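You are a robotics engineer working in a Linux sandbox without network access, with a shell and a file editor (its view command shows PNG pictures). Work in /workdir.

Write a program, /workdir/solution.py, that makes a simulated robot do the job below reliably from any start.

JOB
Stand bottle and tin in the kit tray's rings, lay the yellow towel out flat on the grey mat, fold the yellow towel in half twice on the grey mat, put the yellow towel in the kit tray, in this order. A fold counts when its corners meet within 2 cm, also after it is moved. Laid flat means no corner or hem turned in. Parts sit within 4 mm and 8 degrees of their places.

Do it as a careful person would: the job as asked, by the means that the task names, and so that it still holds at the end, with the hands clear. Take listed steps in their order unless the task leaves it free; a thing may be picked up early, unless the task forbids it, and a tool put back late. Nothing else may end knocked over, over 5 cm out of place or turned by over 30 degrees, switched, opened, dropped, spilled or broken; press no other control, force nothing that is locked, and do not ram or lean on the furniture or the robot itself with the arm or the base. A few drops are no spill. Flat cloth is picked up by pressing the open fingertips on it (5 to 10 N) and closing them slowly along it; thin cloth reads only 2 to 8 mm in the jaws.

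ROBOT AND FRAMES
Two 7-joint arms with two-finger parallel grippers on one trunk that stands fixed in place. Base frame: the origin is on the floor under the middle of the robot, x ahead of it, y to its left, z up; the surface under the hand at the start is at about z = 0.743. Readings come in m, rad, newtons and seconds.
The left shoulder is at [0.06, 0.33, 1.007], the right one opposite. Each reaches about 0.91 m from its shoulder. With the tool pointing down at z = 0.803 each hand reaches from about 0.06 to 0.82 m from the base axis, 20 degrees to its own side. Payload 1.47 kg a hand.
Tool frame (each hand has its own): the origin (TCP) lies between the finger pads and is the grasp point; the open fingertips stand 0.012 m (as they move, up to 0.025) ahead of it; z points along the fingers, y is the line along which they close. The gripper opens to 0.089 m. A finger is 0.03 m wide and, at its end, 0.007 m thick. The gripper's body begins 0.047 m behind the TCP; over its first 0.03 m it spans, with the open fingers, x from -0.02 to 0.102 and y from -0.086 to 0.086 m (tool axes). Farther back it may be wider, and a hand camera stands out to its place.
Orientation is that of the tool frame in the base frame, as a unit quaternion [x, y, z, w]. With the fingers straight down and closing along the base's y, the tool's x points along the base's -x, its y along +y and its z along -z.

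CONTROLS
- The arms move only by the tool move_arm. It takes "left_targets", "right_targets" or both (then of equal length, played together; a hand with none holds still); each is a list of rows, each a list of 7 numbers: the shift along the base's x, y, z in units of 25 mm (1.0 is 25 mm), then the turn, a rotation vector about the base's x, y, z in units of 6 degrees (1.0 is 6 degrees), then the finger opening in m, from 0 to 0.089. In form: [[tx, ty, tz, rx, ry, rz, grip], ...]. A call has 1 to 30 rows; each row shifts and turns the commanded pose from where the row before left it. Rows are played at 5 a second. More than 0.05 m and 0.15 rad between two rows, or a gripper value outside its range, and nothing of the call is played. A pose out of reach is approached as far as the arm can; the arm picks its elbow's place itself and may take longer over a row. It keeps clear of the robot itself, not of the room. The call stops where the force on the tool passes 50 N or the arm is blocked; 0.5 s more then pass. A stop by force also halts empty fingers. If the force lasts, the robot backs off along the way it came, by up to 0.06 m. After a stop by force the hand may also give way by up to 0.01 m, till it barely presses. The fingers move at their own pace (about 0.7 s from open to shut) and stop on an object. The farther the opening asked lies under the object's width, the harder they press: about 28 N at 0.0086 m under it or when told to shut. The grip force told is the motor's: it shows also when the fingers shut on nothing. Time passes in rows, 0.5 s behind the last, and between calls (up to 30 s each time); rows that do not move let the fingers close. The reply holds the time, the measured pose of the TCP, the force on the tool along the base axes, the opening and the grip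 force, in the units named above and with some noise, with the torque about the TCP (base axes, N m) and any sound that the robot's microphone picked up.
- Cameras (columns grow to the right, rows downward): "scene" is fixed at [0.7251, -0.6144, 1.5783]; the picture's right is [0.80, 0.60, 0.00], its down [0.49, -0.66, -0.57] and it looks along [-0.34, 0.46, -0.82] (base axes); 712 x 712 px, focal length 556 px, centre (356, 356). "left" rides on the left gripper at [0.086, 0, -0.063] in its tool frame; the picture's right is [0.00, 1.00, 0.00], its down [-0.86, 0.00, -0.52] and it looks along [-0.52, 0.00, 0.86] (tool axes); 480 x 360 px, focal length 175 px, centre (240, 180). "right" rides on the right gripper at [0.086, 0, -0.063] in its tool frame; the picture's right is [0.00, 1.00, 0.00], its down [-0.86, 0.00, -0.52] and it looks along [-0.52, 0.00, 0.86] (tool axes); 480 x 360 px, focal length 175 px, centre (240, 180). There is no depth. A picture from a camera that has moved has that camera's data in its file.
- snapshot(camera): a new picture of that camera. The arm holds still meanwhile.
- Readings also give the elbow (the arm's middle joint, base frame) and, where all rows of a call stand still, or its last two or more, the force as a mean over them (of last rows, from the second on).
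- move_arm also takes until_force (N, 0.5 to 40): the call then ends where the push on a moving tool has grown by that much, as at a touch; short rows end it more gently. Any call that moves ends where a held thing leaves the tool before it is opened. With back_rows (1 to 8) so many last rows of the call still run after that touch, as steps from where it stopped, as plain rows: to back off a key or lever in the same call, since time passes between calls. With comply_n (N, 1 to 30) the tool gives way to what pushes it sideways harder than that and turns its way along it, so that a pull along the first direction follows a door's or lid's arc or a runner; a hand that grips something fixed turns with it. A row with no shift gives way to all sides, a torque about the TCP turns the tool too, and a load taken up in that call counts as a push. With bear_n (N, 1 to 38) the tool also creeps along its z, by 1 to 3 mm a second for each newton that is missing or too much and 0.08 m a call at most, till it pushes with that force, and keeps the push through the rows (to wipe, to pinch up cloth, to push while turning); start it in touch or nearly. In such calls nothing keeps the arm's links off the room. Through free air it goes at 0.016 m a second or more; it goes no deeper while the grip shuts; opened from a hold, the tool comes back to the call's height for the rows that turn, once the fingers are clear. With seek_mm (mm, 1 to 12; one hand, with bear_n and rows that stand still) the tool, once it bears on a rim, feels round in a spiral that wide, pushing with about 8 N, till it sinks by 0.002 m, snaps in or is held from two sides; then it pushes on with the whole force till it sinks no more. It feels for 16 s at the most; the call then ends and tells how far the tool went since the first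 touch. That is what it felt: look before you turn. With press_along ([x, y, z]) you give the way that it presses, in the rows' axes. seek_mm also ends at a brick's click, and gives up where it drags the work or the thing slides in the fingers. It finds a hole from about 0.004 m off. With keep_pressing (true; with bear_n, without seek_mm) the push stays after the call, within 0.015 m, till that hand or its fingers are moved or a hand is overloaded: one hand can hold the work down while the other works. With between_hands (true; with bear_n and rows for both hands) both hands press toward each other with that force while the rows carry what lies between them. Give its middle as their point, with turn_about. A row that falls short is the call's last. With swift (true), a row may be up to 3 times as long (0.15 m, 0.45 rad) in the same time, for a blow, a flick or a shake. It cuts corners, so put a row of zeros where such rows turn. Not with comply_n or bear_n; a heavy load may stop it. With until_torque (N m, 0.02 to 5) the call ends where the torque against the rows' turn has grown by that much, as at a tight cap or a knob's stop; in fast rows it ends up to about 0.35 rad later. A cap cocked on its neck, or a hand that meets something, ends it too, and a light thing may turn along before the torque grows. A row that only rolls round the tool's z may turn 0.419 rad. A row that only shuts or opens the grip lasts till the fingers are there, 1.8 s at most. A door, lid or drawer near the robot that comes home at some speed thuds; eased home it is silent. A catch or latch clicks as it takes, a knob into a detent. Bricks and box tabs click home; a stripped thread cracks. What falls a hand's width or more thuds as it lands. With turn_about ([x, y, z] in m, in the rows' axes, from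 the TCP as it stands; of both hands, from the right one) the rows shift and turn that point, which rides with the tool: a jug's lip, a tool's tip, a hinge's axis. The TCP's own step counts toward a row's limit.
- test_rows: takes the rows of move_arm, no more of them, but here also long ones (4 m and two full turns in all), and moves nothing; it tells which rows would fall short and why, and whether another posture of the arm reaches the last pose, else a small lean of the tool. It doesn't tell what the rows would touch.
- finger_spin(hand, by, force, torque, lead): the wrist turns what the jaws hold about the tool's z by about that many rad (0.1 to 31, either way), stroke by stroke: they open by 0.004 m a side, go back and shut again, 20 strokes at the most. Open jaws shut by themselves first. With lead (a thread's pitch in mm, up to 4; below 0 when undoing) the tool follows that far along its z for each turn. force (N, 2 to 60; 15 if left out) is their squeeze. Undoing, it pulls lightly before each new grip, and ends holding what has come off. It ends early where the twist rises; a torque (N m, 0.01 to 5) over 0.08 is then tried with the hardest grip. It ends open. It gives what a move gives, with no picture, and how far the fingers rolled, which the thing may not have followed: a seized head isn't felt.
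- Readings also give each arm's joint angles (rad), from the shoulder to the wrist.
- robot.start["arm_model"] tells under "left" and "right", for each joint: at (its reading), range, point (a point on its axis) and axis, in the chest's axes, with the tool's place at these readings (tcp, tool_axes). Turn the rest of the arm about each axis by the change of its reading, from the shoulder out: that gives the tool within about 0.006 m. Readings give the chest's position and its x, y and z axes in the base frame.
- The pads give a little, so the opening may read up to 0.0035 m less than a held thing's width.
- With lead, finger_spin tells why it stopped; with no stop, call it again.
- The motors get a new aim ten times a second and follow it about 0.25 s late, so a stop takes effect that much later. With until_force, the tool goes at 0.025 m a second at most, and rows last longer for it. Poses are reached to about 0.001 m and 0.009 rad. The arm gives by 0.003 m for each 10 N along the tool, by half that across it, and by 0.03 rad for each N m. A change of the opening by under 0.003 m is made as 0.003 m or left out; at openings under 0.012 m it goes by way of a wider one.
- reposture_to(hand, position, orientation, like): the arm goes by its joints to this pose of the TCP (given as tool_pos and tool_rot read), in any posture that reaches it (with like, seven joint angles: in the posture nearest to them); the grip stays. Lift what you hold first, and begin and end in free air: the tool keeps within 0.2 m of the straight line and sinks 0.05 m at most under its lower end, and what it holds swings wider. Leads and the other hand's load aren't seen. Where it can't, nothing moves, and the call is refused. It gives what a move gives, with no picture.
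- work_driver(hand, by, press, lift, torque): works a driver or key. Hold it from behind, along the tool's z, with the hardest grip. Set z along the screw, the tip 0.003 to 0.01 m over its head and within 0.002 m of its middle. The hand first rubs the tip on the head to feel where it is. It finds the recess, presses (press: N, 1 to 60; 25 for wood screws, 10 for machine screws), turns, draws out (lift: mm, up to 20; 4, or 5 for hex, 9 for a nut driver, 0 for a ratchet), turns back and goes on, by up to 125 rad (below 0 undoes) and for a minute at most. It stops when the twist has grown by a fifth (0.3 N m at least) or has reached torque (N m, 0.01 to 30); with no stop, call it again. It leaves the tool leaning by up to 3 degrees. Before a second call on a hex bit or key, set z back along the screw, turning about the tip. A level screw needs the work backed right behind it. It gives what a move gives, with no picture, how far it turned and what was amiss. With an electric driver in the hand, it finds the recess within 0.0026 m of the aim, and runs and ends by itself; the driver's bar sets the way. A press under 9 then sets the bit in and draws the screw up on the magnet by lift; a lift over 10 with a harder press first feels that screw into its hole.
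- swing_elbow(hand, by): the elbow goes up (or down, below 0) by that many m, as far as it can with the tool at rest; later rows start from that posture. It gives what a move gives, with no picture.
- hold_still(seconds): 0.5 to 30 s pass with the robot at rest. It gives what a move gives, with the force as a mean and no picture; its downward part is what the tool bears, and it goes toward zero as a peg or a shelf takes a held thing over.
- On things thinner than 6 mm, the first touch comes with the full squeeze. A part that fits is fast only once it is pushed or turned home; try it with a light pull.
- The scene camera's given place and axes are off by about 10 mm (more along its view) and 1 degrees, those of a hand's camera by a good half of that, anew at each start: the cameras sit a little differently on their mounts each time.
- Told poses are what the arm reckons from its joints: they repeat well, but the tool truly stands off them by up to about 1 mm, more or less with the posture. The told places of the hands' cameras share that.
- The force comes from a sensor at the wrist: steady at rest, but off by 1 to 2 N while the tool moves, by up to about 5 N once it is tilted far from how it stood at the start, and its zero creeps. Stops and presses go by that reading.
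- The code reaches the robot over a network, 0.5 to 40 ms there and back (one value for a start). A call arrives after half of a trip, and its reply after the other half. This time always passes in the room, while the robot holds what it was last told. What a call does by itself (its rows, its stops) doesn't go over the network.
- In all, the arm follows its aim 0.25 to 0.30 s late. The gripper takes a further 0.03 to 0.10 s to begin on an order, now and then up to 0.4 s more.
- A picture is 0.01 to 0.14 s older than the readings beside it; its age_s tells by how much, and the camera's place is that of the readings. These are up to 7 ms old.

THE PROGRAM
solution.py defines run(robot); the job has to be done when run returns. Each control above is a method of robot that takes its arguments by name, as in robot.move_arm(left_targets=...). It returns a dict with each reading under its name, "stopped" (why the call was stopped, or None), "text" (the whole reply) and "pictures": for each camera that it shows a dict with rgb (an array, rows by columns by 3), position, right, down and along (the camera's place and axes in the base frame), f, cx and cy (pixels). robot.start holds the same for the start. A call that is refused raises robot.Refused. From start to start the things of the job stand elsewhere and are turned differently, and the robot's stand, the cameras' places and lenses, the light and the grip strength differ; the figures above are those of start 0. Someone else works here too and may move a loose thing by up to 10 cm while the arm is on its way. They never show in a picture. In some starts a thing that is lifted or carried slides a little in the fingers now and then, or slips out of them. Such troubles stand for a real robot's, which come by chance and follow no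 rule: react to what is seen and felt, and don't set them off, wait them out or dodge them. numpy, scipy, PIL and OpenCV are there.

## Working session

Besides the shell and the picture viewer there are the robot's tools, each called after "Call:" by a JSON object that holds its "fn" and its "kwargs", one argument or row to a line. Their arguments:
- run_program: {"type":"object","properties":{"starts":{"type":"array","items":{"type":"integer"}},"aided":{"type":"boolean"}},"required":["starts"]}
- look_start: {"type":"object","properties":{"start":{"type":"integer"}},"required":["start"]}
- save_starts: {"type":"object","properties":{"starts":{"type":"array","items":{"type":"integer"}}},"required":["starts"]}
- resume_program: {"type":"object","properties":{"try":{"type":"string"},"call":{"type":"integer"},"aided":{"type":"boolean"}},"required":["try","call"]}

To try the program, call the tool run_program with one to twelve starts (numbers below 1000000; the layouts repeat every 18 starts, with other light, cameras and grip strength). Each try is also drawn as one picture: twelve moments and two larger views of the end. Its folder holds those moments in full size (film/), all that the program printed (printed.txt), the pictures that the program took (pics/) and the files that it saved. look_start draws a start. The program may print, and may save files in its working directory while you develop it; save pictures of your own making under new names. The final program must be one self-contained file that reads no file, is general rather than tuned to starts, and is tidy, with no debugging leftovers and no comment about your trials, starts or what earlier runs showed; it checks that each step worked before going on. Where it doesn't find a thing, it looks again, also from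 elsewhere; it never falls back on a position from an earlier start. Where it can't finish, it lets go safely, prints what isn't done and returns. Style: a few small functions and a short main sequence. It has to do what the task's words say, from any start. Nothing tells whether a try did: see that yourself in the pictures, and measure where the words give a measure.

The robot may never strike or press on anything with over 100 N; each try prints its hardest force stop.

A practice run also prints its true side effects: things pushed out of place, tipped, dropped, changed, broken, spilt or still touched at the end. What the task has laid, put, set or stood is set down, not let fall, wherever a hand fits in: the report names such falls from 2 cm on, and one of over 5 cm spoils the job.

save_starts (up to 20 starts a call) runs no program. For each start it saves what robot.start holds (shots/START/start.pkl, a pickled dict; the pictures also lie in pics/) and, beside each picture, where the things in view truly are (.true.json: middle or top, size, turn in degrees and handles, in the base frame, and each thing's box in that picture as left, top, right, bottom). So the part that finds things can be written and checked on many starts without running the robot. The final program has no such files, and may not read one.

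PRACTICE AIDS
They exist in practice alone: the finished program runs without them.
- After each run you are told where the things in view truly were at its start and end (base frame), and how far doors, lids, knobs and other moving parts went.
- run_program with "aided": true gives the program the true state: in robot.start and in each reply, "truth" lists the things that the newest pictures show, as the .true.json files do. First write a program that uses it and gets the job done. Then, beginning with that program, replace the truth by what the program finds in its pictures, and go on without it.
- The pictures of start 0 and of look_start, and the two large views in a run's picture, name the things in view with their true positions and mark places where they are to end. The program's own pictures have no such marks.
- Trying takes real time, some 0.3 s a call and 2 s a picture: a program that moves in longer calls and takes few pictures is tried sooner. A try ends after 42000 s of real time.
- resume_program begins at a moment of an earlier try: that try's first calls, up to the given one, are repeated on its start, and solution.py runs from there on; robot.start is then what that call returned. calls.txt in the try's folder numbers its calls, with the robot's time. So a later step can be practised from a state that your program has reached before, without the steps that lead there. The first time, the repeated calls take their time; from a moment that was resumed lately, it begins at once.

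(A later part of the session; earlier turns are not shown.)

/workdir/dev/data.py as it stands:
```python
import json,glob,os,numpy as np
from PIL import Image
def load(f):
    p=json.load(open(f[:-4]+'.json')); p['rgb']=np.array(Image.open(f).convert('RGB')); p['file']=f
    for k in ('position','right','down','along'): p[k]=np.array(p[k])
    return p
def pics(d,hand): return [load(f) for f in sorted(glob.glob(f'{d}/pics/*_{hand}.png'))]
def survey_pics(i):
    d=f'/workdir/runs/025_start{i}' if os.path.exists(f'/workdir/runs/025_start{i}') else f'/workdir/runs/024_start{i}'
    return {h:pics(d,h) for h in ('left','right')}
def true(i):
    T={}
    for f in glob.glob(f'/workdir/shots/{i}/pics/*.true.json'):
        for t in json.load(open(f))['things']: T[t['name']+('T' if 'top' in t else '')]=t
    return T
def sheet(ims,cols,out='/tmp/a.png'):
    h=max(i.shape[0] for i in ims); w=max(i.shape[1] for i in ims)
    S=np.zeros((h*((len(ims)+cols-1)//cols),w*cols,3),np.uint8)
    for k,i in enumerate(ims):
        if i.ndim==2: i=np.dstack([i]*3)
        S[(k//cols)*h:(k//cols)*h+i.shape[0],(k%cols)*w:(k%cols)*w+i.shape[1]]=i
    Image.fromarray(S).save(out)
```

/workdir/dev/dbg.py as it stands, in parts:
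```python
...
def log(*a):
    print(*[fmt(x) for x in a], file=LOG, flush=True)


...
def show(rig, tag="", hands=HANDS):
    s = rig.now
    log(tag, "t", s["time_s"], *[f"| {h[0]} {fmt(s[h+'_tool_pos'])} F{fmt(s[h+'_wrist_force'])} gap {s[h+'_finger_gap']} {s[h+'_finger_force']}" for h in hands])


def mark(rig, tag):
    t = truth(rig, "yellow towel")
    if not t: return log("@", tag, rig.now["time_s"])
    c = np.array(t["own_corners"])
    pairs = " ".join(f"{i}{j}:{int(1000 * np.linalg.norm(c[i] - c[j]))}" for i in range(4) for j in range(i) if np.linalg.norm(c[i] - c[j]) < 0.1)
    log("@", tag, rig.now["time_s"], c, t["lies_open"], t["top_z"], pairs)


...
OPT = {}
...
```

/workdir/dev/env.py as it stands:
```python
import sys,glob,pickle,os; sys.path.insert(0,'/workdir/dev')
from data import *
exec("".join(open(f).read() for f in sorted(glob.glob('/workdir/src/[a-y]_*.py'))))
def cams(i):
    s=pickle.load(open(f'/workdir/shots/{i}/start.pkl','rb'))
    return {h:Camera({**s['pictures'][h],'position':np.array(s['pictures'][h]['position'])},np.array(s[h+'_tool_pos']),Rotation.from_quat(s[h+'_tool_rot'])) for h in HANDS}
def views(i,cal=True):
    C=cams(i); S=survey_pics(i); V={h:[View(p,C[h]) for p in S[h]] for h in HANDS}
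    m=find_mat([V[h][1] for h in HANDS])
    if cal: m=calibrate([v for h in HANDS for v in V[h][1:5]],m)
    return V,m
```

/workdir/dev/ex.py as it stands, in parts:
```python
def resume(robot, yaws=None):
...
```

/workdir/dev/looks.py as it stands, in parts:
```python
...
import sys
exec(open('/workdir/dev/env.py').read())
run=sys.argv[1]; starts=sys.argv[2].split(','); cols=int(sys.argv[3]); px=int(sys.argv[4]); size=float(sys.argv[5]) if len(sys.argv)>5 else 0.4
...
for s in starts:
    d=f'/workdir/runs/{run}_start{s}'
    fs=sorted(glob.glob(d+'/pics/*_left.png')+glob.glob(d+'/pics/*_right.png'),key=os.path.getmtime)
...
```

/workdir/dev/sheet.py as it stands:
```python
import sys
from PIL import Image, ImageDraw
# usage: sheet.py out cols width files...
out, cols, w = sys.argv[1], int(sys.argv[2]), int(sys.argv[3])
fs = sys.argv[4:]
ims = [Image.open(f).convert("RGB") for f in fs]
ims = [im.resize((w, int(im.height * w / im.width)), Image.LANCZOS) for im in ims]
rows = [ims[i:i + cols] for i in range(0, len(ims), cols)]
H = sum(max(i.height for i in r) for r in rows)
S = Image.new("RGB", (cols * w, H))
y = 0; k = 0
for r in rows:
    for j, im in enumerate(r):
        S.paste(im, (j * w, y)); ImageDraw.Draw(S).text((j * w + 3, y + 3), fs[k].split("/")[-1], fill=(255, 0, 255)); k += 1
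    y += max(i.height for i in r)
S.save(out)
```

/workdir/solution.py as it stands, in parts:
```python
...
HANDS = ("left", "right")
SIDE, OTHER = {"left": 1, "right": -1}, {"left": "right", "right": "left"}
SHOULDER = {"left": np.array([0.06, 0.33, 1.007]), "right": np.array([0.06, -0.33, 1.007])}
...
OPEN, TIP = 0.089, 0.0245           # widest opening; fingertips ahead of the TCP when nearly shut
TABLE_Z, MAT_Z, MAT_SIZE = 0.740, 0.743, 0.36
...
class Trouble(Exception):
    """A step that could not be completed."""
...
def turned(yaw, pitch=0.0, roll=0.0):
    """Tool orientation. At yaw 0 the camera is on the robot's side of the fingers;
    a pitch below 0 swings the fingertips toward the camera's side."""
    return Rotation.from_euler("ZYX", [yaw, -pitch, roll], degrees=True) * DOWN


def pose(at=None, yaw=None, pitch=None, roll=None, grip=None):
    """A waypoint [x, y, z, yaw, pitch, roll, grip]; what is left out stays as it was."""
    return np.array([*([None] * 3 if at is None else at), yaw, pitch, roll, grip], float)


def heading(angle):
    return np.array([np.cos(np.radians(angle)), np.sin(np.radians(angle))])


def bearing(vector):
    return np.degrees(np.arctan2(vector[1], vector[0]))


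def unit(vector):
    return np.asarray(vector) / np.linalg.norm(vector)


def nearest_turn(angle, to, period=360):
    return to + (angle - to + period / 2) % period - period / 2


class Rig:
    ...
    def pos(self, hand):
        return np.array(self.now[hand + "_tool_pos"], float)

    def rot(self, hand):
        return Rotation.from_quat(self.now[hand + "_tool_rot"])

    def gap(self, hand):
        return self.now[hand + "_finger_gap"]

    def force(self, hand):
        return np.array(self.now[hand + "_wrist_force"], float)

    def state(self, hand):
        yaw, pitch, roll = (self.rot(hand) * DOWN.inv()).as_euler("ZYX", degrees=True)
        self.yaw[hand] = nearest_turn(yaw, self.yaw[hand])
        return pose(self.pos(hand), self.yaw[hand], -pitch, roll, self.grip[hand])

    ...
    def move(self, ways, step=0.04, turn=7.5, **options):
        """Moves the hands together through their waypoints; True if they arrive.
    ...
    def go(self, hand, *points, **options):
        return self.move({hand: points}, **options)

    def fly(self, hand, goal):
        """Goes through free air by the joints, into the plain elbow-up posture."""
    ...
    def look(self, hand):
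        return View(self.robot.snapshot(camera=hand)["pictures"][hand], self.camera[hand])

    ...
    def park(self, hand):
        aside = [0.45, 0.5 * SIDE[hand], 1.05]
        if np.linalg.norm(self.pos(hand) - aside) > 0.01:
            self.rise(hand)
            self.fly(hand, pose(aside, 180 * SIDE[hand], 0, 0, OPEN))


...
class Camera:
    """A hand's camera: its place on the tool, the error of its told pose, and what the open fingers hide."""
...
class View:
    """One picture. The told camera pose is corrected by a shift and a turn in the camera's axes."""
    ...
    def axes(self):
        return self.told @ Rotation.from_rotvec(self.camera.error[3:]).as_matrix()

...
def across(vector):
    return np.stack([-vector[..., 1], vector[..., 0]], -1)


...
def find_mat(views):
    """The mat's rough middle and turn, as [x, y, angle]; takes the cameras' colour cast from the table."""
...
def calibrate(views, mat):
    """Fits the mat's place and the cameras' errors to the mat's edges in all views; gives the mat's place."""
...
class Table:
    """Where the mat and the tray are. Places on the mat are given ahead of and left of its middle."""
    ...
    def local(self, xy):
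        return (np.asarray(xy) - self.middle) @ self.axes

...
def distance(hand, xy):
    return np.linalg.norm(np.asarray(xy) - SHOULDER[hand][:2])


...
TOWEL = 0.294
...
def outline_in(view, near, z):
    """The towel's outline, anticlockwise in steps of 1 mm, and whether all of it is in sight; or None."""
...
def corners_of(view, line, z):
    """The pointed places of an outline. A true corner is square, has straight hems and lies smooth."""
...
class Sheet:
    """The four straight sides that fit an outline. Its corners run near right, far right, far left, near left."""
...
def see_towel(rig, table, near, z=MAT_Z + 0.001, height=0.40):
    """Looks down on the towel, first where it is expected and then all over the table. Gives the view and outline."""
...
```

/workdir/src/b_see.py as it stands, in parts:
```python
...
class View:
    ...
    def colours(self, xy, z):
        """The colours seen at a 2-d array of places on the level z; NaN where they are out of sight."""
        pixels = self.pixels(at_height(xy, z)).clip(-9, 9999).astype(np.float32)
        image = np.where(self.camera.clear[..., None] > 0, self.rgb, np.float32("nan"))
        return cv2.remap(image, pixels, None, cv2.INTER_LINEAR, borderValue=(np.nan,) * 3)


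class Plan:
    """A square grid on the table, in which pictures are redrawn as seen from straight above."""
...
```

```bash
cd /workdir && cp src/e_towel.py dev/old_e_towel.py && cat > src/e_towel.py <<'E'
# ---------------------------------------------------------------- handling the towel

def tips(xy, z, yaw, lean=(0, 0), grip=None):
    """The waypoint that puts the fingertips at a place, swung by the lean along the base's x and y."""
    pitch, roll = np.dot(lean, heading([yaw, yaw + 90]))
    return pose(np.array([*xy, z]) - turned(yaw, pitch, roll).apply([0, 0, TIP]), yaw, pitch, roll, grip)


def lean_to(hand, xy, z=MAT_Z):
    """The least forward lean with which the hand's wrist stays within its reach."""
    leans = np.arange(0, 56, 2)
    wrists = np.array([*xy, z]) + 0.275 * np.stack([-np.sin(np.radians(leans)), 0 * leans, np.cos(np.radians(leans))], 1)
    reached = np.linalg.norm(wrists - SHOULDER[hand], axis=1) < 0.705
    return np.array([leans[np.argmax(reached | (leans == leans[-1]))], 0])


def tip_of(rig, hand):
    return (rig.pos(hand) + rig.rot(hand).apply([0, 0, TIP]))[:2]


def shifted(rig, hand, xy=(0, 0), z=0.0, grip=None):
    return pose(rig.pos(hand) + [*xy, z], grip=grip)


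def has_cloth(rig, *hands):
    return all(rig.gap(h) > 0.001 for h in hands)


def bearing_down(rig, ways, push, **options):
    return rig.move(ways, bear_n=push, press_along=[0, 0, -1], **options)


def touch_down(rig, spots, grip, push):
    """Presses the fingertips on the cloth. spots: hand -> (place, yaw)."""
    def at(z):
        return {h: [tips(xy, z, yaw, lean_to(h, xy), grip)] for h, (xy, yaw) in spots.items()}

    if not rig.move(at(0.785), step=0.03):
        return False
    rig.move(at(0.747), until_force=6)
    bearing_down(rig, {h: [pose()] * 4 for h in spots}, push)
    return True


def pinch(rig, spots, opening=0.04):
    """Presses the open fingertips on the cloth and shuts them slowly; True if all the hands hold it."""
    for width in (opening, opening + 0.012):
        if not touch_down(rig, spots, width, 7):
            return False
        bearing_down(rig, {h: [pose(grip=g) for g in (*np.linspace(width, 0.013, 4)[1:], 0, 0)] for h in spots}, 7)
        log("pinch", [(h, rig.gap(h)) for h in spots])
        spots = {h: spot for h, spot in spots.items() if not has_cloth(rig, h)}
        if not spots:
            return True
        rig.move({h: [shifted(rig, h, z=0.04)] for h in spots})
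    return False


def smooth(rig, spots, shifts):
    """Presses the shut fingertips on the cloth and draws it along; a hand that is not shifted pins it."""
    if touch_down(rig, spots, 0, 4):
        ends = {h: tips(xy + shifts[h], rig.pos(h)[2] - TIP, yaw, lean_to(h, xy)) for h, (xy, yaw) in spots.items()}
        bearing_down(rig, {h: [shifted(rig, h, shifts[h])] for h in ends}, 4, step=0.01)
    rig.move({h: [shifted(rig, h, z=0.12)] for h in spots}, step=0.03)


def draping(end, way, length):
    """Places and heights that lay a hanging cloth of that length down along a way, with the held edge at the end."""
    path = ((length, length + 0.012), (length - 0.02, length - 0.03), (0.065, 0.06), (0.025, 0.022), (0, 0.008))
    return [(end - way * back, MAT_Z + 0.002 + height) for back, height in path]


class Hold:
    """Both hands holding the cloth, on a line that runs from the right hand to the left one."""

    def __init__(self, rig, splay=0):
        left, right = (tip_of(rig, h) for h in HANDS)
        self.rig, self.splay = rig, splay
        self.middle, self.width = (left + right) / 2, np.linalg.norm(left - right)
        self.line = nearest_turn(bearing(left - right), 90)
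        self.yaws = {h: 180 * round((rig.state(h)[3] - self.line) / 180) for h in HANDS}

    def carry(self, path, line=None, step=0.03):
        """Takes the middle of the line through places and heights; True if both hands still hold the cloth."""
        self.line = self.line if line is None else line
        ways = {h: [] for h in HANDS}
        for self.middle, self.height in path:
            out = {h: SIDE[h] * heading(self.line) for h in HANDS}
            ends = {h: self.middle + out[h] * self.width / 2 for h in HANDS}
            lean = np.max([lean_to(h, ends[h], self.height) for h in HANDS], 0)
            for h in HANDS:
                ways[h].append(tips(ends[h], self.height, self.yaws[h] + self.line, lean - self.splay * out[h]))
        self.rig.move(ways, step=step)
        return has_cloth(self.rig, *HANDS)

    def pull_taut(self):
        def tension():
            return (self.rig.force("right") - self.rig.force("left"))[:2] @ heading(self.line) / 2

        slack = tension()
        while self.width < 0.36 and tension() < slack + 1.0 and has_cloth(self.rig, *HANDS):
            self.width += 0.006
            self.carry([(self.middle, self.height)])
        log("taut", self.width, tension() - slack)
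        self.width -= 0.004


def withdraw(rig, *hands, height=0.12):
    """Opens the jaws a little and lifts the hands off the cloth."""
    rig.move({h: [pose(grip=0.03), shifted(rig, h, z=height)] for h in hands}, step=0.02)


def choose_corners(line, corners, crumpled):
    """The two neighbouring corners that are most surely true ones and can be reached, as hand -> (corner, its two hems),
    and the hand that is ahead on the outline. The hem that was last held, and so is crumpled, is shunned."""
    choices = []
    for a in corners:
        for b in corners:
            hem, span = (b.run - a.run) % (len(line) * 0.001), np.linalg.norm(a.xy - b.xy)
            for first, second in (HANDS, HANDS[::-1]):
                choice = {first: (a.xy, *a.arms), second: (b.xy, *b.arms[::-1])}
                askew = abs(nearest_turn(bearing(choice["left"][0] - choice["right"][0]), 90) - 90)
                far = max(distance(h, choice[h][0]) for h in HANDS)
                if span > 0.1 and hem < len(line) * 0.0005 and askew < 110 and far < 0.74:
                    forward = 1 if first == "right" else -1
                    doubt = a.doubt + b.doubt + abs(hem - 0.28) / 0.04 + askew / 90 + 4 * (forward == crumpled) - forward / 4
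                    choices.append((doubt, choice, forward))
    return min(choices, key=lambda choice: choice[0], default=(0, None, 0))[1:]


def take_corners(rig, table, choice):
    """Pinches one corner, draws it away to make room, and pinches the other. Gives the hold, or None."""
    chord = nearest_turn(bearing(choice["left"][0] - choice["right"][0]), 90)
    first, second = HANDS if chord < 90 else HANDS[::-1]
    yaws = {"left": 180, "right": -180} if first == "left" else {"left": 0, "right": -360}
    apart = SIDE[first] * heading(chord)

    def spot(hand, corner, hem, side):
        along = bearing(across(side))
        place = corner + 0.014 * hem + 0.033 * side
        place += table.axes[:, 0] * max(0, -0.18 - table.local(place)[0])
        return place, yaws[hand] + np.clip(nearest_turn(along, chord, 180), chord - 40, chord + 40)

    spots = {h: spot(h, *choice[h]) for h in HANDS}
    room = max(0, 0.225 - np.linalg.norm(spots[first][0] - spots[second][0]))
    rig.fly(second, tips(spots[second][0] - (room + 0.04) * apart, 0.88, yaws[second] + chord, grip=OPEN))
    rig.fly(first, tips(spots[first][0], 0.88, spots[first][1], lean_to(first, spots[first][0], 0.88), OPEN))
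    if not pinch(rig, {first: spots[first]}, 0.042):
        return None
    place = spots[first][0] + room * apart
    rig.go(first, tips(place, 0.775, yaws[first] + chord, lean_to(first, place, 0.775)), step=0.02)
    corner = choice[second][0]
    rig.go(second, tips(corner - 0.03 * apart, 0.84, yaws[second] + chord, lean_to(second, corner, 0.84)))
    view = rig.look(second)
    line, _ = outline_in(view, corner, MAT_Z)
    again = [] if line is None else [c for c in corners_of(view, line, MAT_Z) if np.linalg.norm(c.xy - corner) < 0.04]
    if again:
        best = min(again, key=lambda c: c.doubt + np.linalg.norm(c.xy - corner) / 0.01)
        log("again", best.xy - corner, best.doubt)
        turn = 1 if choice[second][1] @ across(choice[second][2]) < 0 else -1
        spots[second] = spot(second, best.xy, *best.arms[::turn])
    return Hold(rig) if pinch(rig, {second: spots[second]}, 0.042) else None


def shake_out(rig, table, choice, forward):
    """Takes the towel by two corners, lets it hang and lays it out on the mat. The held hem stays crumpled."""
    hold = take_corners(rig, table, choice)
    if hold:
        way = forward * table.axes[:, 0]
        hold.carry([(hold.middle, 0.86), (hold.middle, 1.03)])
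        hold.carry([(table.at(-0.08, 0), 1.04)], table.turn + 90)
        hold.pull_taut()
        hold.carry(draping(table.middle + 0.10 * way, way, 0.28), step=0.025)
    withdraw(rig, *HANDS)


def take_sides(rig, ends):
    """Pinches two opposite hems at these places. Gives the hold, or None."""
    line = nearest_turn(bearing(ends["left"] - ends["right"]), 90)
    yaws = {"left": 180 * (line < 135), "right": -360}
    spots = {h: (ends[h] - SIDE[h] * 0.014 * heading(line), yaws[h] + line) for h in HANDS}
    for h in HANDS:
        rig.fly(h, tips(spots[h][0], 0.88, spots[h][1], lean_to(h, spots[h][0], 0.88), 0.04))
    return Hold(rig) if pinch(rig, spots) else None


def lay_flat(rig, table, choice, forward):
    """Takes the towel a quarter of the way in from a smooth hem and lays it so that both hems trail."""
    inward = unit(sum(choice[h][2] for h in HANDS))
    hold = take_sides(rig, {h: choice[h][0] + inward * TOWEL / 4 for h in HANDS})
    if not hold:
        return withdraw(rig, *HANDS)
    way = forward * table.axes[:, 0]
    path = ((-0.18, 0.23), (-0.16, 0.175), (0.01, 0.065), (0.005, 0.045), (-0.03, 0.008))
    path = [(table.middle + ahead * way, MAT_Z + height) for ahead, height in path]
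    hold.carry([(hold.middle, 0.85), (hold.middle, path[0][1])])
    hold.carry(path[:1], table.turn + 90)
    hold.pull_taut()
    mark(rig, "hanging")
    hold.carry(path[1:3], step=0.025)
    hold.carry(path[3:], step=0.012)
    mark(rig, "laid")
    withdraw(rig, *HANDS, height=0.05)
    rig.look("right")
    spots = {h: (hold.middle + 0.03 * way + SIDE[h] * 0.1 * table.axes[:, 1], rig.state(h)[3]) for h in HANDS}
    smooth(rig, spots, dict.fromkeys(HANDS, 0.125 * way))


def iron(rig, sheet, forward):
    """Pins one half of the towel and strokes the other away from it."""
    way = unit(sheet.far - sheet.near)
    yaw = bearing(way)
    spots = {"left": (sheet.near + 0.045 * way, yaw + 180), "right": (sheet.far - 0.045 * way, yaw - 180)}
    for h in HANDS[::-1]:
        rig.fly(h, tips(spots[h][0], 0.88, spots[h][1], grip=0))
    smooth(rig, spots, {h: 0.03 * forward * way * (SIDE[h] != forward) for h in HANDS})


def lies_flat(table, sheet):
    log("flat?", sheet.size, sheet.flaw, table.local(sheet.middle), bearing(sheet.far - sheet.near))
    return sheet.size.min() > TOWEL - 0.002 and sheet.flaw < 0.007 and np.abs(table.local(sheet.line)).max() < MAT_SIZE / 2


def spread(rig, table, near, crumpled=0):
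    ironed = False
    for attempt in range(8):
        view, line = see_towel(rig, table, near)
        mark(rig, "seen")
        sheet, near = Sheet(line), table.middle
        if lies_flat(table, sheet):
            return sheet
        choice, forward = choose_corners(line, corners_of(view, line, MAT_Z), crumpled)
        if attempt == 7:
            break
        if choice is None:
            raise Trouble("no corners")
        if sheet.size.min() > 0.275 and sheet.flaw < 0.02 and not ironed and crumpled:
            log("IRON")
            iron(rig, sheet, crumpled)
            ironed = True
            continue
        wide = np.linalg.norm(choice["left"][0] - choice["right"][0]) > 0.275 and cv2.contourArea(np.float32(line)) > 0.06
        log("LAY" if wide else "SHAKE", [choice[h][0] for h in HANDS], forward)
        (lay_flat if wide else shake_out)(rig, table, choice, forward)
        crumpled, ironed = forward, not wide
    raise Trouble("the towel does not lie flat")


def fold_across(rig, table, sheet):
    """Lifts the flat towel by both ends of its middle line, so that it hangs doubled, and lays it down again."""
    hold = take_sides(rig, {"left": sheet.near, "right": sheet.far})
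    mark(rig, "pinched")
    if hold:
        path = draping(table.at(-0.01, -0.09), -table.axes[:, 1], 0.155)
        hold.carry([(hold.middle, 0.83), (hold.middle, path[0][1])])
        hold.carry(path[:1], table.turn + 180)
        mark(rig, "hanging")
        hold.carry(path[1:], step=0.025)
    withdraw(rig, *HANDS)


def fold_along(rig, table, sheet):
    """A pinch lifts one layer only. So the right hand pinches the fold and pulls, till both layers arch
    at the open edge; there the left hand clamps them."""
    way = across(unit(sheet.near - sheet.far))
    line, place = nearest_turn(bearing(-way), 90), sheet.right - 0.012 * way
    rig.fly("left", tips(sheet.left - 0.06 * way, 0.86, line + 180, 10 * way, OPEN))
    rig.fly("right", tips(place, 0.88, line - 360, grip=0.04))
    pinch(rig, {"right": (place, line - 360)})
    mark(rig, "pinched")
    pulled = place + OPT["pull"] * way
    rig.go("right", *[tips(xy, OPT["up"], line - 360, lean * way) for xy, lean in ((place, 10), (pulled, 10), (pulled, -5))], step=0.01, turn=4)
    mark(rig, "arched"); rig.look("left")
    clamp = pulled - 0.122 * way
    rig.go("left", tips(clamp, 0.80, line + 180, 8 * way, OPT["open"]), tips(clamp, OPT["z"], line + 180, 8 * way), step=0.016)
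    rig.look("left")
    rig.go("left", *[pose(grip=g) for g in (*np.linspace(OPT["open"], 0.013, 5)[1:], 0, 0)])
    log("clamp", rig.gap("left"))
    mark(rig, "clamped"); rig.look("left")
    hold = Hold(rig, 6)
    path = draping(table.at(0.02, -0.03), table.axes[:, 0], 0.155)
    hold.carry([(hold.middle, 0.83), (hold.middle, path[0][1])])
    hold.carry(path[:1], table.turn + 90)
    mark(rig, "hanging"); rig.look("left")
    hold.carry(path[1:], step=0.025)
    mark(rig, "laid")
    withdraw(rig, *HANDS)


def drag_to_tray(rig, table, sheet):
    """Nips the side where both halves of the first fold lie and draws the towel over the tray's wall,
    so that it never hangs free."""
    way = unit(sheet.left - sheet.right)
    yaw, opening = bearing(way) - 270, OPT["bite"] + 0.008
    place, lean = sheet.right + (OPT["bite"] - opening / 2) * way, OPT["roll"] * way
    rig.park("left")
    rig.fly("right", tips(place, 0.86, yaw, lean, opening))
    rig.go("right", tips(place, 0.775, yaw, lean))
    rig.go("right", tips(place, 0.744, yaw, lean), until_force=3, step=0.004)
    log("down", rig.pos("right"), rig.force("right")); rig.look("right")
    rig.go("right", *[shifted(rig, "right", way * (opening - g) / 2, 0.001, g) for g in (*np.linspace(opening, 0.013, 4)[1:], 0, 0)])
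    log("nip", rig.gap("right"))
    mark(rig, "nipped"); rig.look("right")
    along = heading(table.tray[2] + 90)
    end = table.tray[:2] - 0.068 * along
    path = ((place, 0.77), (place - 0.03 * way, 0.80), (end + 0.2 * along, 0.80), (end + 0.04 * along, 0.795), (end + 0.01 * along, 0.77), (end, 0.756))
    rig.go("right", *[tips(xy, z, table.tray[2] - 180, [10 * (i > 1), 0]) for i, (xy, z) in enumerate(path)], step=0.02)
    mark(rig, "laid")
    withdraw(rig, "right")
E
cat >> dev/ex.py <<'E'


def known(rig, run):
    """calibration and table of an earlier run, redone from its survey pictures"""
    errs, mat, tray = KNOWN[run]
    for h, e in zip(HANDS, errs): rig.camera[h].error = np.array(e)
    table = Table(np.array(mat)); table.tray = np.array(tray)
    return table
E
cat > dev/known.py <<'E'
"""known.py runs... : writes dev/kn.py with calibration of runs"""
import sys,re
exec(open('/workdir/dev/env.py').read())
try: exec(open('/workdir/dev/kn.py').read())
except Exception: KNOWN={}
for run in sys.argv[1:]:
    d=f'/workdir/runs/{run}'; i=int(run.split('start')[1])
    s=pickle.load(open(f'/workdir/shots/{i%18}/start.pkl','rb'))
    S={h:pics(d,h) for h in HANDS}
    C={h:Camera(S[h][0],np.array(s[h+'_tool_pos']),Rotation.from_quat(s[h+'_tool_rot'])) for h in HANDS}
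    V={h:[View(p,C[h]) for p in S[h][1:6]] for h in HANDS}
    m=calibrate(V['left']+V['right'],find_mat([V[h][0] for h in HANDS]))
    KNOWN[run]=([C[h].error.round(5).tolist() for h in HANDS],m.round(5).tolist(),[round(float(m[0])-.047,4),round(float(m[1])-.318,4),0.0])
    print(run,KNOWN[run][1])
open('/workdir/dev/kn.py','w').write('KNOWN = '+repr(KNOWN)+'\n')
E
python3 dev/known.py 057_start3 057_start0 057_start7 057_start9
cat > dev/mx.sh <<'E'
#!/bin/bash
cd /workdir; cat src/[a-y]_*.py dev/dbg.py dev/ex.py dev/kn.py dev/$1.py > solution.py; python3 -m py_compile solution.py; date
E
cat > dev/y1.py <<'E'
def run(robot):
    rig = resume(robot); table = known(rig, "057_start3")
    try:
        spread(rig, table, table.middle, 1)
    except Trouble as e:
        log("TROUBLE", e)
E
dev/mx.sh y1
```

```text
057_start3 [0.59509, -0.14374, 0.14412]
057_start0 [0.39552, -0.09478, 0.11822]
057_start7 [0.49456, 0.00391, 0.07701]
057_start9 [0.49457, 0.05591, 0.00948]
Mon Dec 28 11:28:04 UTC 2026
```

Call:
{"fn": "resume_program", "kwargs": {
  "try": "057_start3",
  "call": 198,
  "aided": true
}}

```text
start 3: the program ran to its end; ended at 505 s after 172 calls; force stops 0; side effects: none; picture: runs/058_start3/film.png
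truly, at the start (base frame, m): polish bottle middle [0.846, -0.016, 0.801], turned 137.0 degrees; wax tin middle [0.715, 0.279, 0.76], turned -62.0 degrees; yellow towel middle [0.551, 0.187, 0.758], its own corners [[0.512, 0.303, 0.741], [0.544, 0.19, 0.741], [0.454, 0.096, 0.741], [0.655, 0.164, 0.741]], 31% lying open; grey mat top [0.595, -0.145, 0.743], turned -90.0 degrees; kit tray top [0.548, -0.463, 0.744], turned -90.0 degrees; kit tray middle [0.581, -0.463, 0.757], turned -90.0 degrees
truly, at the end (base frame, m): polish bottle middle [0.694, -0.504, 0.805], turned 120.0 degrees; wax tin middle [0.693, -0.402, 0.764], turned -93.0 degrees; yellow towel middle [0.595, -0.155, 0.745], its own corners [[0.453, -0.002, 0.744], [0.466, -0.292, 0.744], [0.732, -0.312, 0.744], [0.751, -0.014, 0.744]], 97% lying open; grey mat top [0.595, -0.145, 0.743], turned -90.0 degrees; kit tray top [0.548, -0.461, 0.744], turned -89.0 degrees; kit tray middle [0.58, -0.46, 0.757], turned -89.0 degrees
```

```bash
cd /workdir && cat > dev/lg.sh <<'E'
#!/bin/bash
# compact log of a run dir (default: last)
d=${1:-$(ls -d /workdir/runs/* | tail -1)}
sed -E 's/^@ ([a-zA-Z]+) ([0-9.]+) \[\[.*\]\]/@\1 \2/' $d/log.txt | tr '\n' '|' | sed 's/|@seen/\n@seen/g; s/|=====/\n=====/g'; echo
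E
chmod +x dev/lg.sh; dev/lg.sh; cat > dev/looks.py <<'E'
"""plan views of the overview pictures of runs: looks.py run starts [cols] [px] [size] [wrap]"""
import sys
exec(open('/workdir/dev/env.py').read())
run=sys.argv[1]; starts=sys.argv[2].split(','); cols=int(sys.argv[3]); px=int(sys.argv[4]); size=float(sys.argv[5]) if len(sys.argv)>5 else 0.4
ims=[]
if os.path.exists('/tmp/a.png'): os.remove('/tmp/a.png')
for s in starts:
  for r in run.split(','):
    d=f'/workdir/runs/{r}_start{s}'
    if not os.path.exists(d): continue
    fs=sorted(glob.glob(d+'/pics/*_left.png')+glob.glob(d+'/pics/*_right.png'),key=lambda f:int(os.path.basename(f).split('_')[0]))
    row=[]
    for f in fs[2:]:
        p=load(f)
        if abs(p['along'][2]+0.963)>0.008 or p['position'][2]<0.95: continue
        class C: error=np.zeros(6); tint=np.ones(3,np.float32); clear=np.ones(p['rgb'].shape[:2],np.uint8)
        v=View(p,C); P=Plan(p['position'][:2]+[0.02,0],size,size/px)
        im=np.nan_to_num(v.colours(P.xy,0.745)).clip(0,255).astype(np.uint8)[::-1,::-1].copy()
        cv2.putText(im,f"{r}.{s}:{os.path.basename(f)[:-4]}",(2,12),0,0.45,(255,0,255),1); row.append(im)
    ims+=row[-cols:]+[np.zeros((px,px,3),np.uint8)]*(max(0,cols-len(row)) if len(sys.argv)<7 else 0)
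sheet(ims,cols if len(sys.argv)<7 else int(sys.argv[6]))
E
python3 dev/looks.py 058 3 8 260 0.42 4
```

```text
@seen 238.9 .85 .77 |flat? [.2546 .2987] .0338 [-.0196 .0157] .0991|LAY [[.4477 .0166] [.4532 -.2722]] -1|pinch [[left .0025] [right .0025]]|taut .2718 2.6|@hanging 261.2 .11 .984 |@laid 265.9 .66 .768 
@seen 286.2 .97 .758 |flat? [.2943 .2946] .0119 [.0133 -.0016] -2.1|IRON|refused right [.71 -.15 .9 -182.2 . . .] it found no way there; nothing moved
@seen 309.7 .96 .758 |flat? [.2907 .2929] .0121 [.0102 -.0016] -2.1|LAY [[.4613 .0032] [.452 -.2803]] -1|pinch [[left .0025] [right .0027]]|taut .2724 3.5|@hanging 339.0 .09 .985 |@laid 343.7 .65 .767 
@seen 364.6 .97 .758 |flat? [.291 .296] .0095 [.0158 -.0053] -3.0|IRON|refused right [.71 -.15 .9 -183.0 . . .] it found no way there; nothing moved|refused left [.51 -.14 .9 177.0 . . .] it found no way there; nothing moved|   !! 369.7 left hand  : row 1 (row 1: the arm would meet the other arm; short by 0.033 m and 0.052 rad)|   !! 370.4 left hand  : row 1 (row 1: the arm would meet the other arm; short by 0.027 m and 0.035 rad)|   !! 371.9 left hand  : row 4 (row 4: the arm is stretched; short by 0.027 m and 0.0 rad)|   !! 371.9 right hand : row 4 (row 4: the arm would meet the other arm; short by 0.018 m and 0.0 rad)
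@seen 378.5 .97 .758 |flat? [.2913 .2961] .0092 [.0155 -.005] -3.0|LAY [[.47 .0029] [.4491 -.2806]] -1|pinch [[left .0025] [right .004]]|taut .2664 2.8|@hanging 404.8 .11 .984 |@laid 409.5 .64 .767 
@seen 430.4 .98 .759 |flat? [.294 .296] .0112 [.019 -.0026] -2.2|IRON|refused right [.72 -.15 .9 -182.2 . . .] it found no way there; nothing moved
@seen 454.5 .96 .758 |flat? [.2902 .293] .0112 [.015 -.0032] -2.2|LAY [[.4699 .0017] [.4578 -.2837]] -1|pinch [[left .0025] [right .0053]]|taut .268 2.8|@hanging 480.1 .11 .984 |@laid 484.8 .63 .768 
@seen 504.6 .97 .758 |flat? [.2856 .2974] .0142 [.0056 -.0104] -2.8|TROUBLE the towel does not lie flat|
```

View /tmp/a.png

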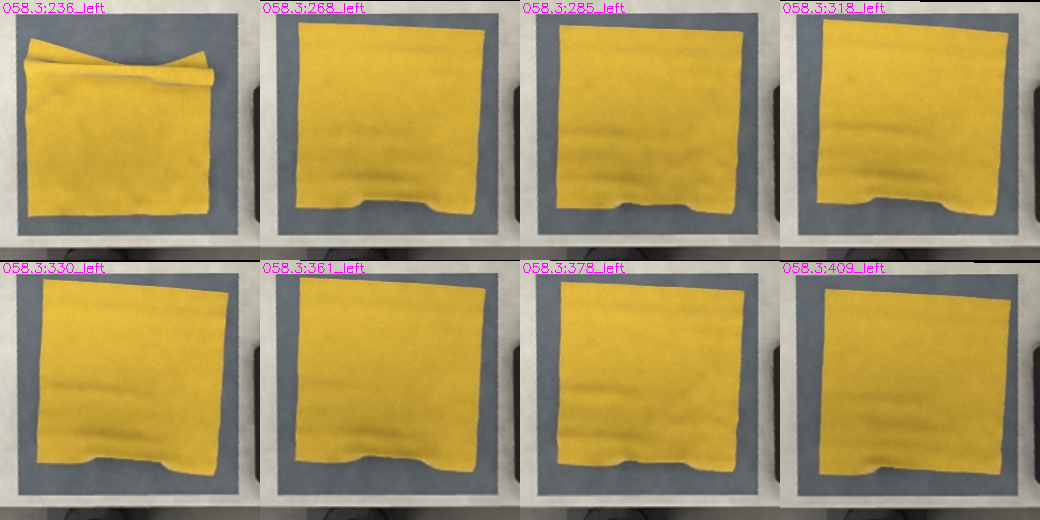

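```bash
cd /workdir
cat >> dev/ex.py <<'E'


def variant(options):
    import os, time
    for k in range(99):
        try:
            os.close(os.open(f"/tmp/variant_{STAMP}_{k}", os.O_CREAT | os.O_EXCL)); break
        except FileExistsError: pass
    OPT.update(options[0]); OPT.update(options[k % len(options)])
    log("OPT", k, options[k % len(options)], time.strftime("%H:%M:%S"))
E
cat > dev/mx.sh <<'E'
#!/bin/bash
cd /workdir; (cat src/[a-y]_*.py dev/dbg.py dev/ex.py dev/kn.py; echo "STAMP = $(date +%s)"; cat dev/$1.py) > solution.py; python3 -m py_compile solution.py; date
E
cat > dev/y2.py <<'E'
def run(robot):
    variant([dict(pull=0.04, up=0.751, open=0.05, z=0.752), dict(pull=0.04, up=0.775)])
    rig = resume(robot); table = known(rig, "057_start3")
    sheet = Sheet(see_towel(rig, table, table.middle)[1])
    for step, near in ((fold_across, (-0.01, -0.02)), (fold_along, (-0.05, -0.03))):
        log("=====", step.__name__)
        step(rig, table, sheet)
        sheet = Sheet(see_towel(rig, table, table.at(*near), MAT_Z + 0.004, 0.3)[1])
        mark(rig, "RESULT")
        log("sheet", sheet.size, sheet.flaw)
E
dev/mx.sh y2
```

```text
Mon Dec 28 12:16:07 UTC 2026
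```

Call:
{"fn": "resume_program", "kwargs": {
  "try": "057_start3",
  "call": 237,
  "aided": true
}}

```text
start 3: the program ran to its end; ended at 402 s after 62 calls; force stops 0; side effects: none; picture: runs/059_start3/film.png
truly, at the start (base frame, m): polish bottle middle [0.846, -0.016, 0.801], turned 137.0 degrees; wax tin middle [0.715, 0.279, 0.76], turned -62.0 degrees; yellow towel middle [0.551, 0.187, 0.758], its own corners [[0.512, 0.303, 0.741], [0.544, 0.19, 0.741], [0.454, 0.096, 0.741], [0.655, 0.164, 0.741]], 31% lying open; grey mat top [0.595, -0.145, 0.743], turned -90.0 degrees; kit tray top [0.548, -0.463, 0.744], turned -90.0 degrees; kit tray middle [0.581, -0.463, 0.757], turned -90.0 degrees
truly, at the end (base frame, m): polish bottle middle [0.694, -0.504, 0.805], turned 120.0 degrees; wax tin middle [0.693, -0.402, 0.764], turned -93.0 degrees; yellow towel middle [0.555, -0.146, 0.756], its own corners [[0.54, -0.048, 0.744], [0.456, -0.12, 0.744], [0.686, -0.106, 0.744], [0.554, -0.067, 0.75]], 27% lying open; grey mat top [0.595, -0.145, 0.743], turned -90.0 degrees; kit tray top [0.548, -0.461, 0.744], turned -89.0 degrees; kit tray middle [0.58, -0.46, 0.757], turned -89.0 degrees
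```

Call:
{"fn": "resume_program", "kwargs": {
  "try": "057_start3",
  "call": 237,
  "aided": true
}}

```text
start 3: the program ran to its end; ended at 393 s after 61 calls; force stops 0; side effects: none; picture: runs/060_start3/film.png
truly, at the start (base frame, m): polish bottle middle [0.846, -0.016, 0.801], turned 137.0 degrees; wax tin middle [0.715, 0.279, 0.76], turned -62.0 degrees; yellow towel middle [0.551, 0.187, 0.758], its own corners [[0.512, 0.303, 0.741], [0.544, 0.19, 0.741], [0.454, 0.096, 0.741], [0.655, 0.164, 0.741]], 31% lying open; grey mat top [0.595, -0.145, 0.743], turned -90.0 degrees; kit tray top [0.548, -0.463, 0.744], turned -90.0 degrees; kit tray middle [0.581, -0.463, 0.757], turned -90.0 degrees
truly, at the end (base frame, m): polish bottle middle [0.694, -0.504, 0.805], turned 120.0 degrees; wax tin middle [0.693, -0.402, 0.764], turned -93.0 degrees; yellow towel middle [0.569, -0.156, 0.75], its own corners [[0.526, -0.076, 0.746], [0.509, -0.078, 0.747], [0.519, -0.073, 0.744], [0.559, -0.078, 0.748]], 27% lying open; grey mat top [0.595, -0.145, 0.743], turned -90.0 degrees; kit tray top [0.548, -0.461, 0.744], turned -89.0 degrees; kit tray middle [0.58, -0.46, 0.757], turned -89.0 degrees
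```

```bash
cd /workdir; for r in 059 060; do cut -c1-190 runs/${r}_start3/log.txt; done; python3 - <<'E'
import glob,os
fs=[]
for r in ('059','060'):
    f=sorted(glob.glob(f'/workdir/runs/{r}_start3/pics/*_left.png'),key=lambda f:int(os.path.basename(f).split('_')[0]))
    fs+=f[-6:]
os.system('rm -f /tmp/a.png; python3 /workdir/dev/sheet.py /tmp/a.png 3 480 '+' '.join(fs))
E
```

```text
OPT 0 {'pull': 0.04, 'up': 0.751, 'open': 0.05, 'z': 0.752} 12:23:50
===== fold_across
refused right [.73 -.14 .9 -179.7 -4.0 .02 .04] it found no way there; nothing moved
pinch [[left .0032] [right .0045]]
@ pinched 322.9 [[.45 -.011 .744] [.456 -.279 .744] [.754 -.276 .744] [.747 -.003 .744]] .93 .757 
@ hanging 326.2 [[.445 -.079 .776] [.45 -.089 .777] [.734 -.073 .778] [.732 -.072 .778]] .1 .925 10:11 32:2
   !! 331.3 left hand  : row 6 (row 6: the arm would meet the other arm; short by 0.015 m and 0.0 rad)
@ RESULT 341.5 [[.439 -.102 .744] [.443 -.105 .744] [.736 -.1 .746] [.733 -.098 .747]] .51 .757 10:5 32:3
sheet [.2975 .1498] .0074
===== fold_along
pinch [[right .0085]]
@ pinched 360.6 [[.444 -.111 .746] [.439 -.11 .744] [.735 -.106 .746] [.726 -.106 .746]] .47 .783 10:5 32:9
@ arched 363.4 [[.47 -.125 .746] [.456 -.12 .745] [.721 -.133 .746] [.711 -.135 .746]] .46 .781 10:14 32:10
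clamp .0032
@ clamped 383.3 [[.473 -.124 .746] [.456 -.12 .744] [.716 -.132 .746] [.687 -.121 .746]] .46 .78 10:17 32:31
   !! stop 384.7 stopped in row 3 (right hand): the held thing left the tool; the commanded pose is now the measured one
@ hanging 387.9 [[.465 -.074 .801] [.456 -.12 .744] [.687 -.112 .744] [.474 -.07 .811]] .23 .94 10:73 30:14 31:85
@ laid 390.9 [[.541 -.046 .749] [.456 -.12 .744] [.679 -.102 .744] [.558 -.069 .75]] .27 .785 30:28
@ RESULT 401.9 [[.54 -.048 .744] [.456 -.12 .744] [.686 -.106 .744] [.554 -.067 .75]] .27 .785 30:24
sheet [.1867 .1641] .0424
OPT 1 {'pull': 0.04, 'up': 0.775} 12:34:47
===== fold_across
refused right [.73 -.14 .9 -179.7 -4.0 .02 .04] it found no way there; nothing moved
pinch [[left .0032] [right .004]]
@ pinched 321.3 [[.449 -.012 .744] [.456 -.281 .744] [.754 -.277 .744] [.746 -.004 .744]] .93 .758 
@ hanging 325.5 [[.443 -.081 .776] [.45 -.093 .777] [.733 -.084 .776] [.732 -.083 .776]] .11 .925 10:13 32:1
   !! 331.2 left hand  : row 5 (row 5: the arm would meet the other arm; short by 0.004 m and 0.0 rad)
@ RESULT 340.4 [[.441 -.101 .744] [.446 -.104 .744] [.734 -.101 .746] [.732 -.098 .747]] .5 .76 10:5 32:3
sheet [.297 .1506] .0082
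===== fold_along
pinch [[right .008]]
@ pinched 359.6 [[.443 -.113 .746] [.443 -.111 .744] [.733 -.106 .746] [.726 -.107 .747]] .47 .769 10:2 32:7
@ arched 362.5 [[.473 -.122 .746] [.464 -.118 .744] [.704 -.123 .746] [.694 -.126 .746]] .44 .79 10:10 32:10
clamp .0053
@ clamped 373.2 [[.488 -.118 .745] [.473 -.117 .744] [.7 -.122 .746] [.665 -.114 .746]] .43 .792 10:15 32:35
@ hanging 377.4 [[.453 -.08 .81] [.461 -.08 .791] [.484 -.076 .792] [.487 -.071 .828]] .08 .952 10:20 20:36 21:23 30:39 31:46 32:36
@ laid 380.2 [[.526 -.074 .746] [.508 -.076 .747] [.52 -.072 .744] [.561 -.078 .746]] .23 .794 10:18 20:6 21:13 30:35 31:53 32:41
@ RESULT 392.4 [[.526 -.076 .746] [.509 -.078 .747] [.519 -.073 .744] [.559 -.078 .748]] .27 .766 10:17 20:7 21:11 30:33 31:50 32:40
sheet [.1562 .1516] .0112
```

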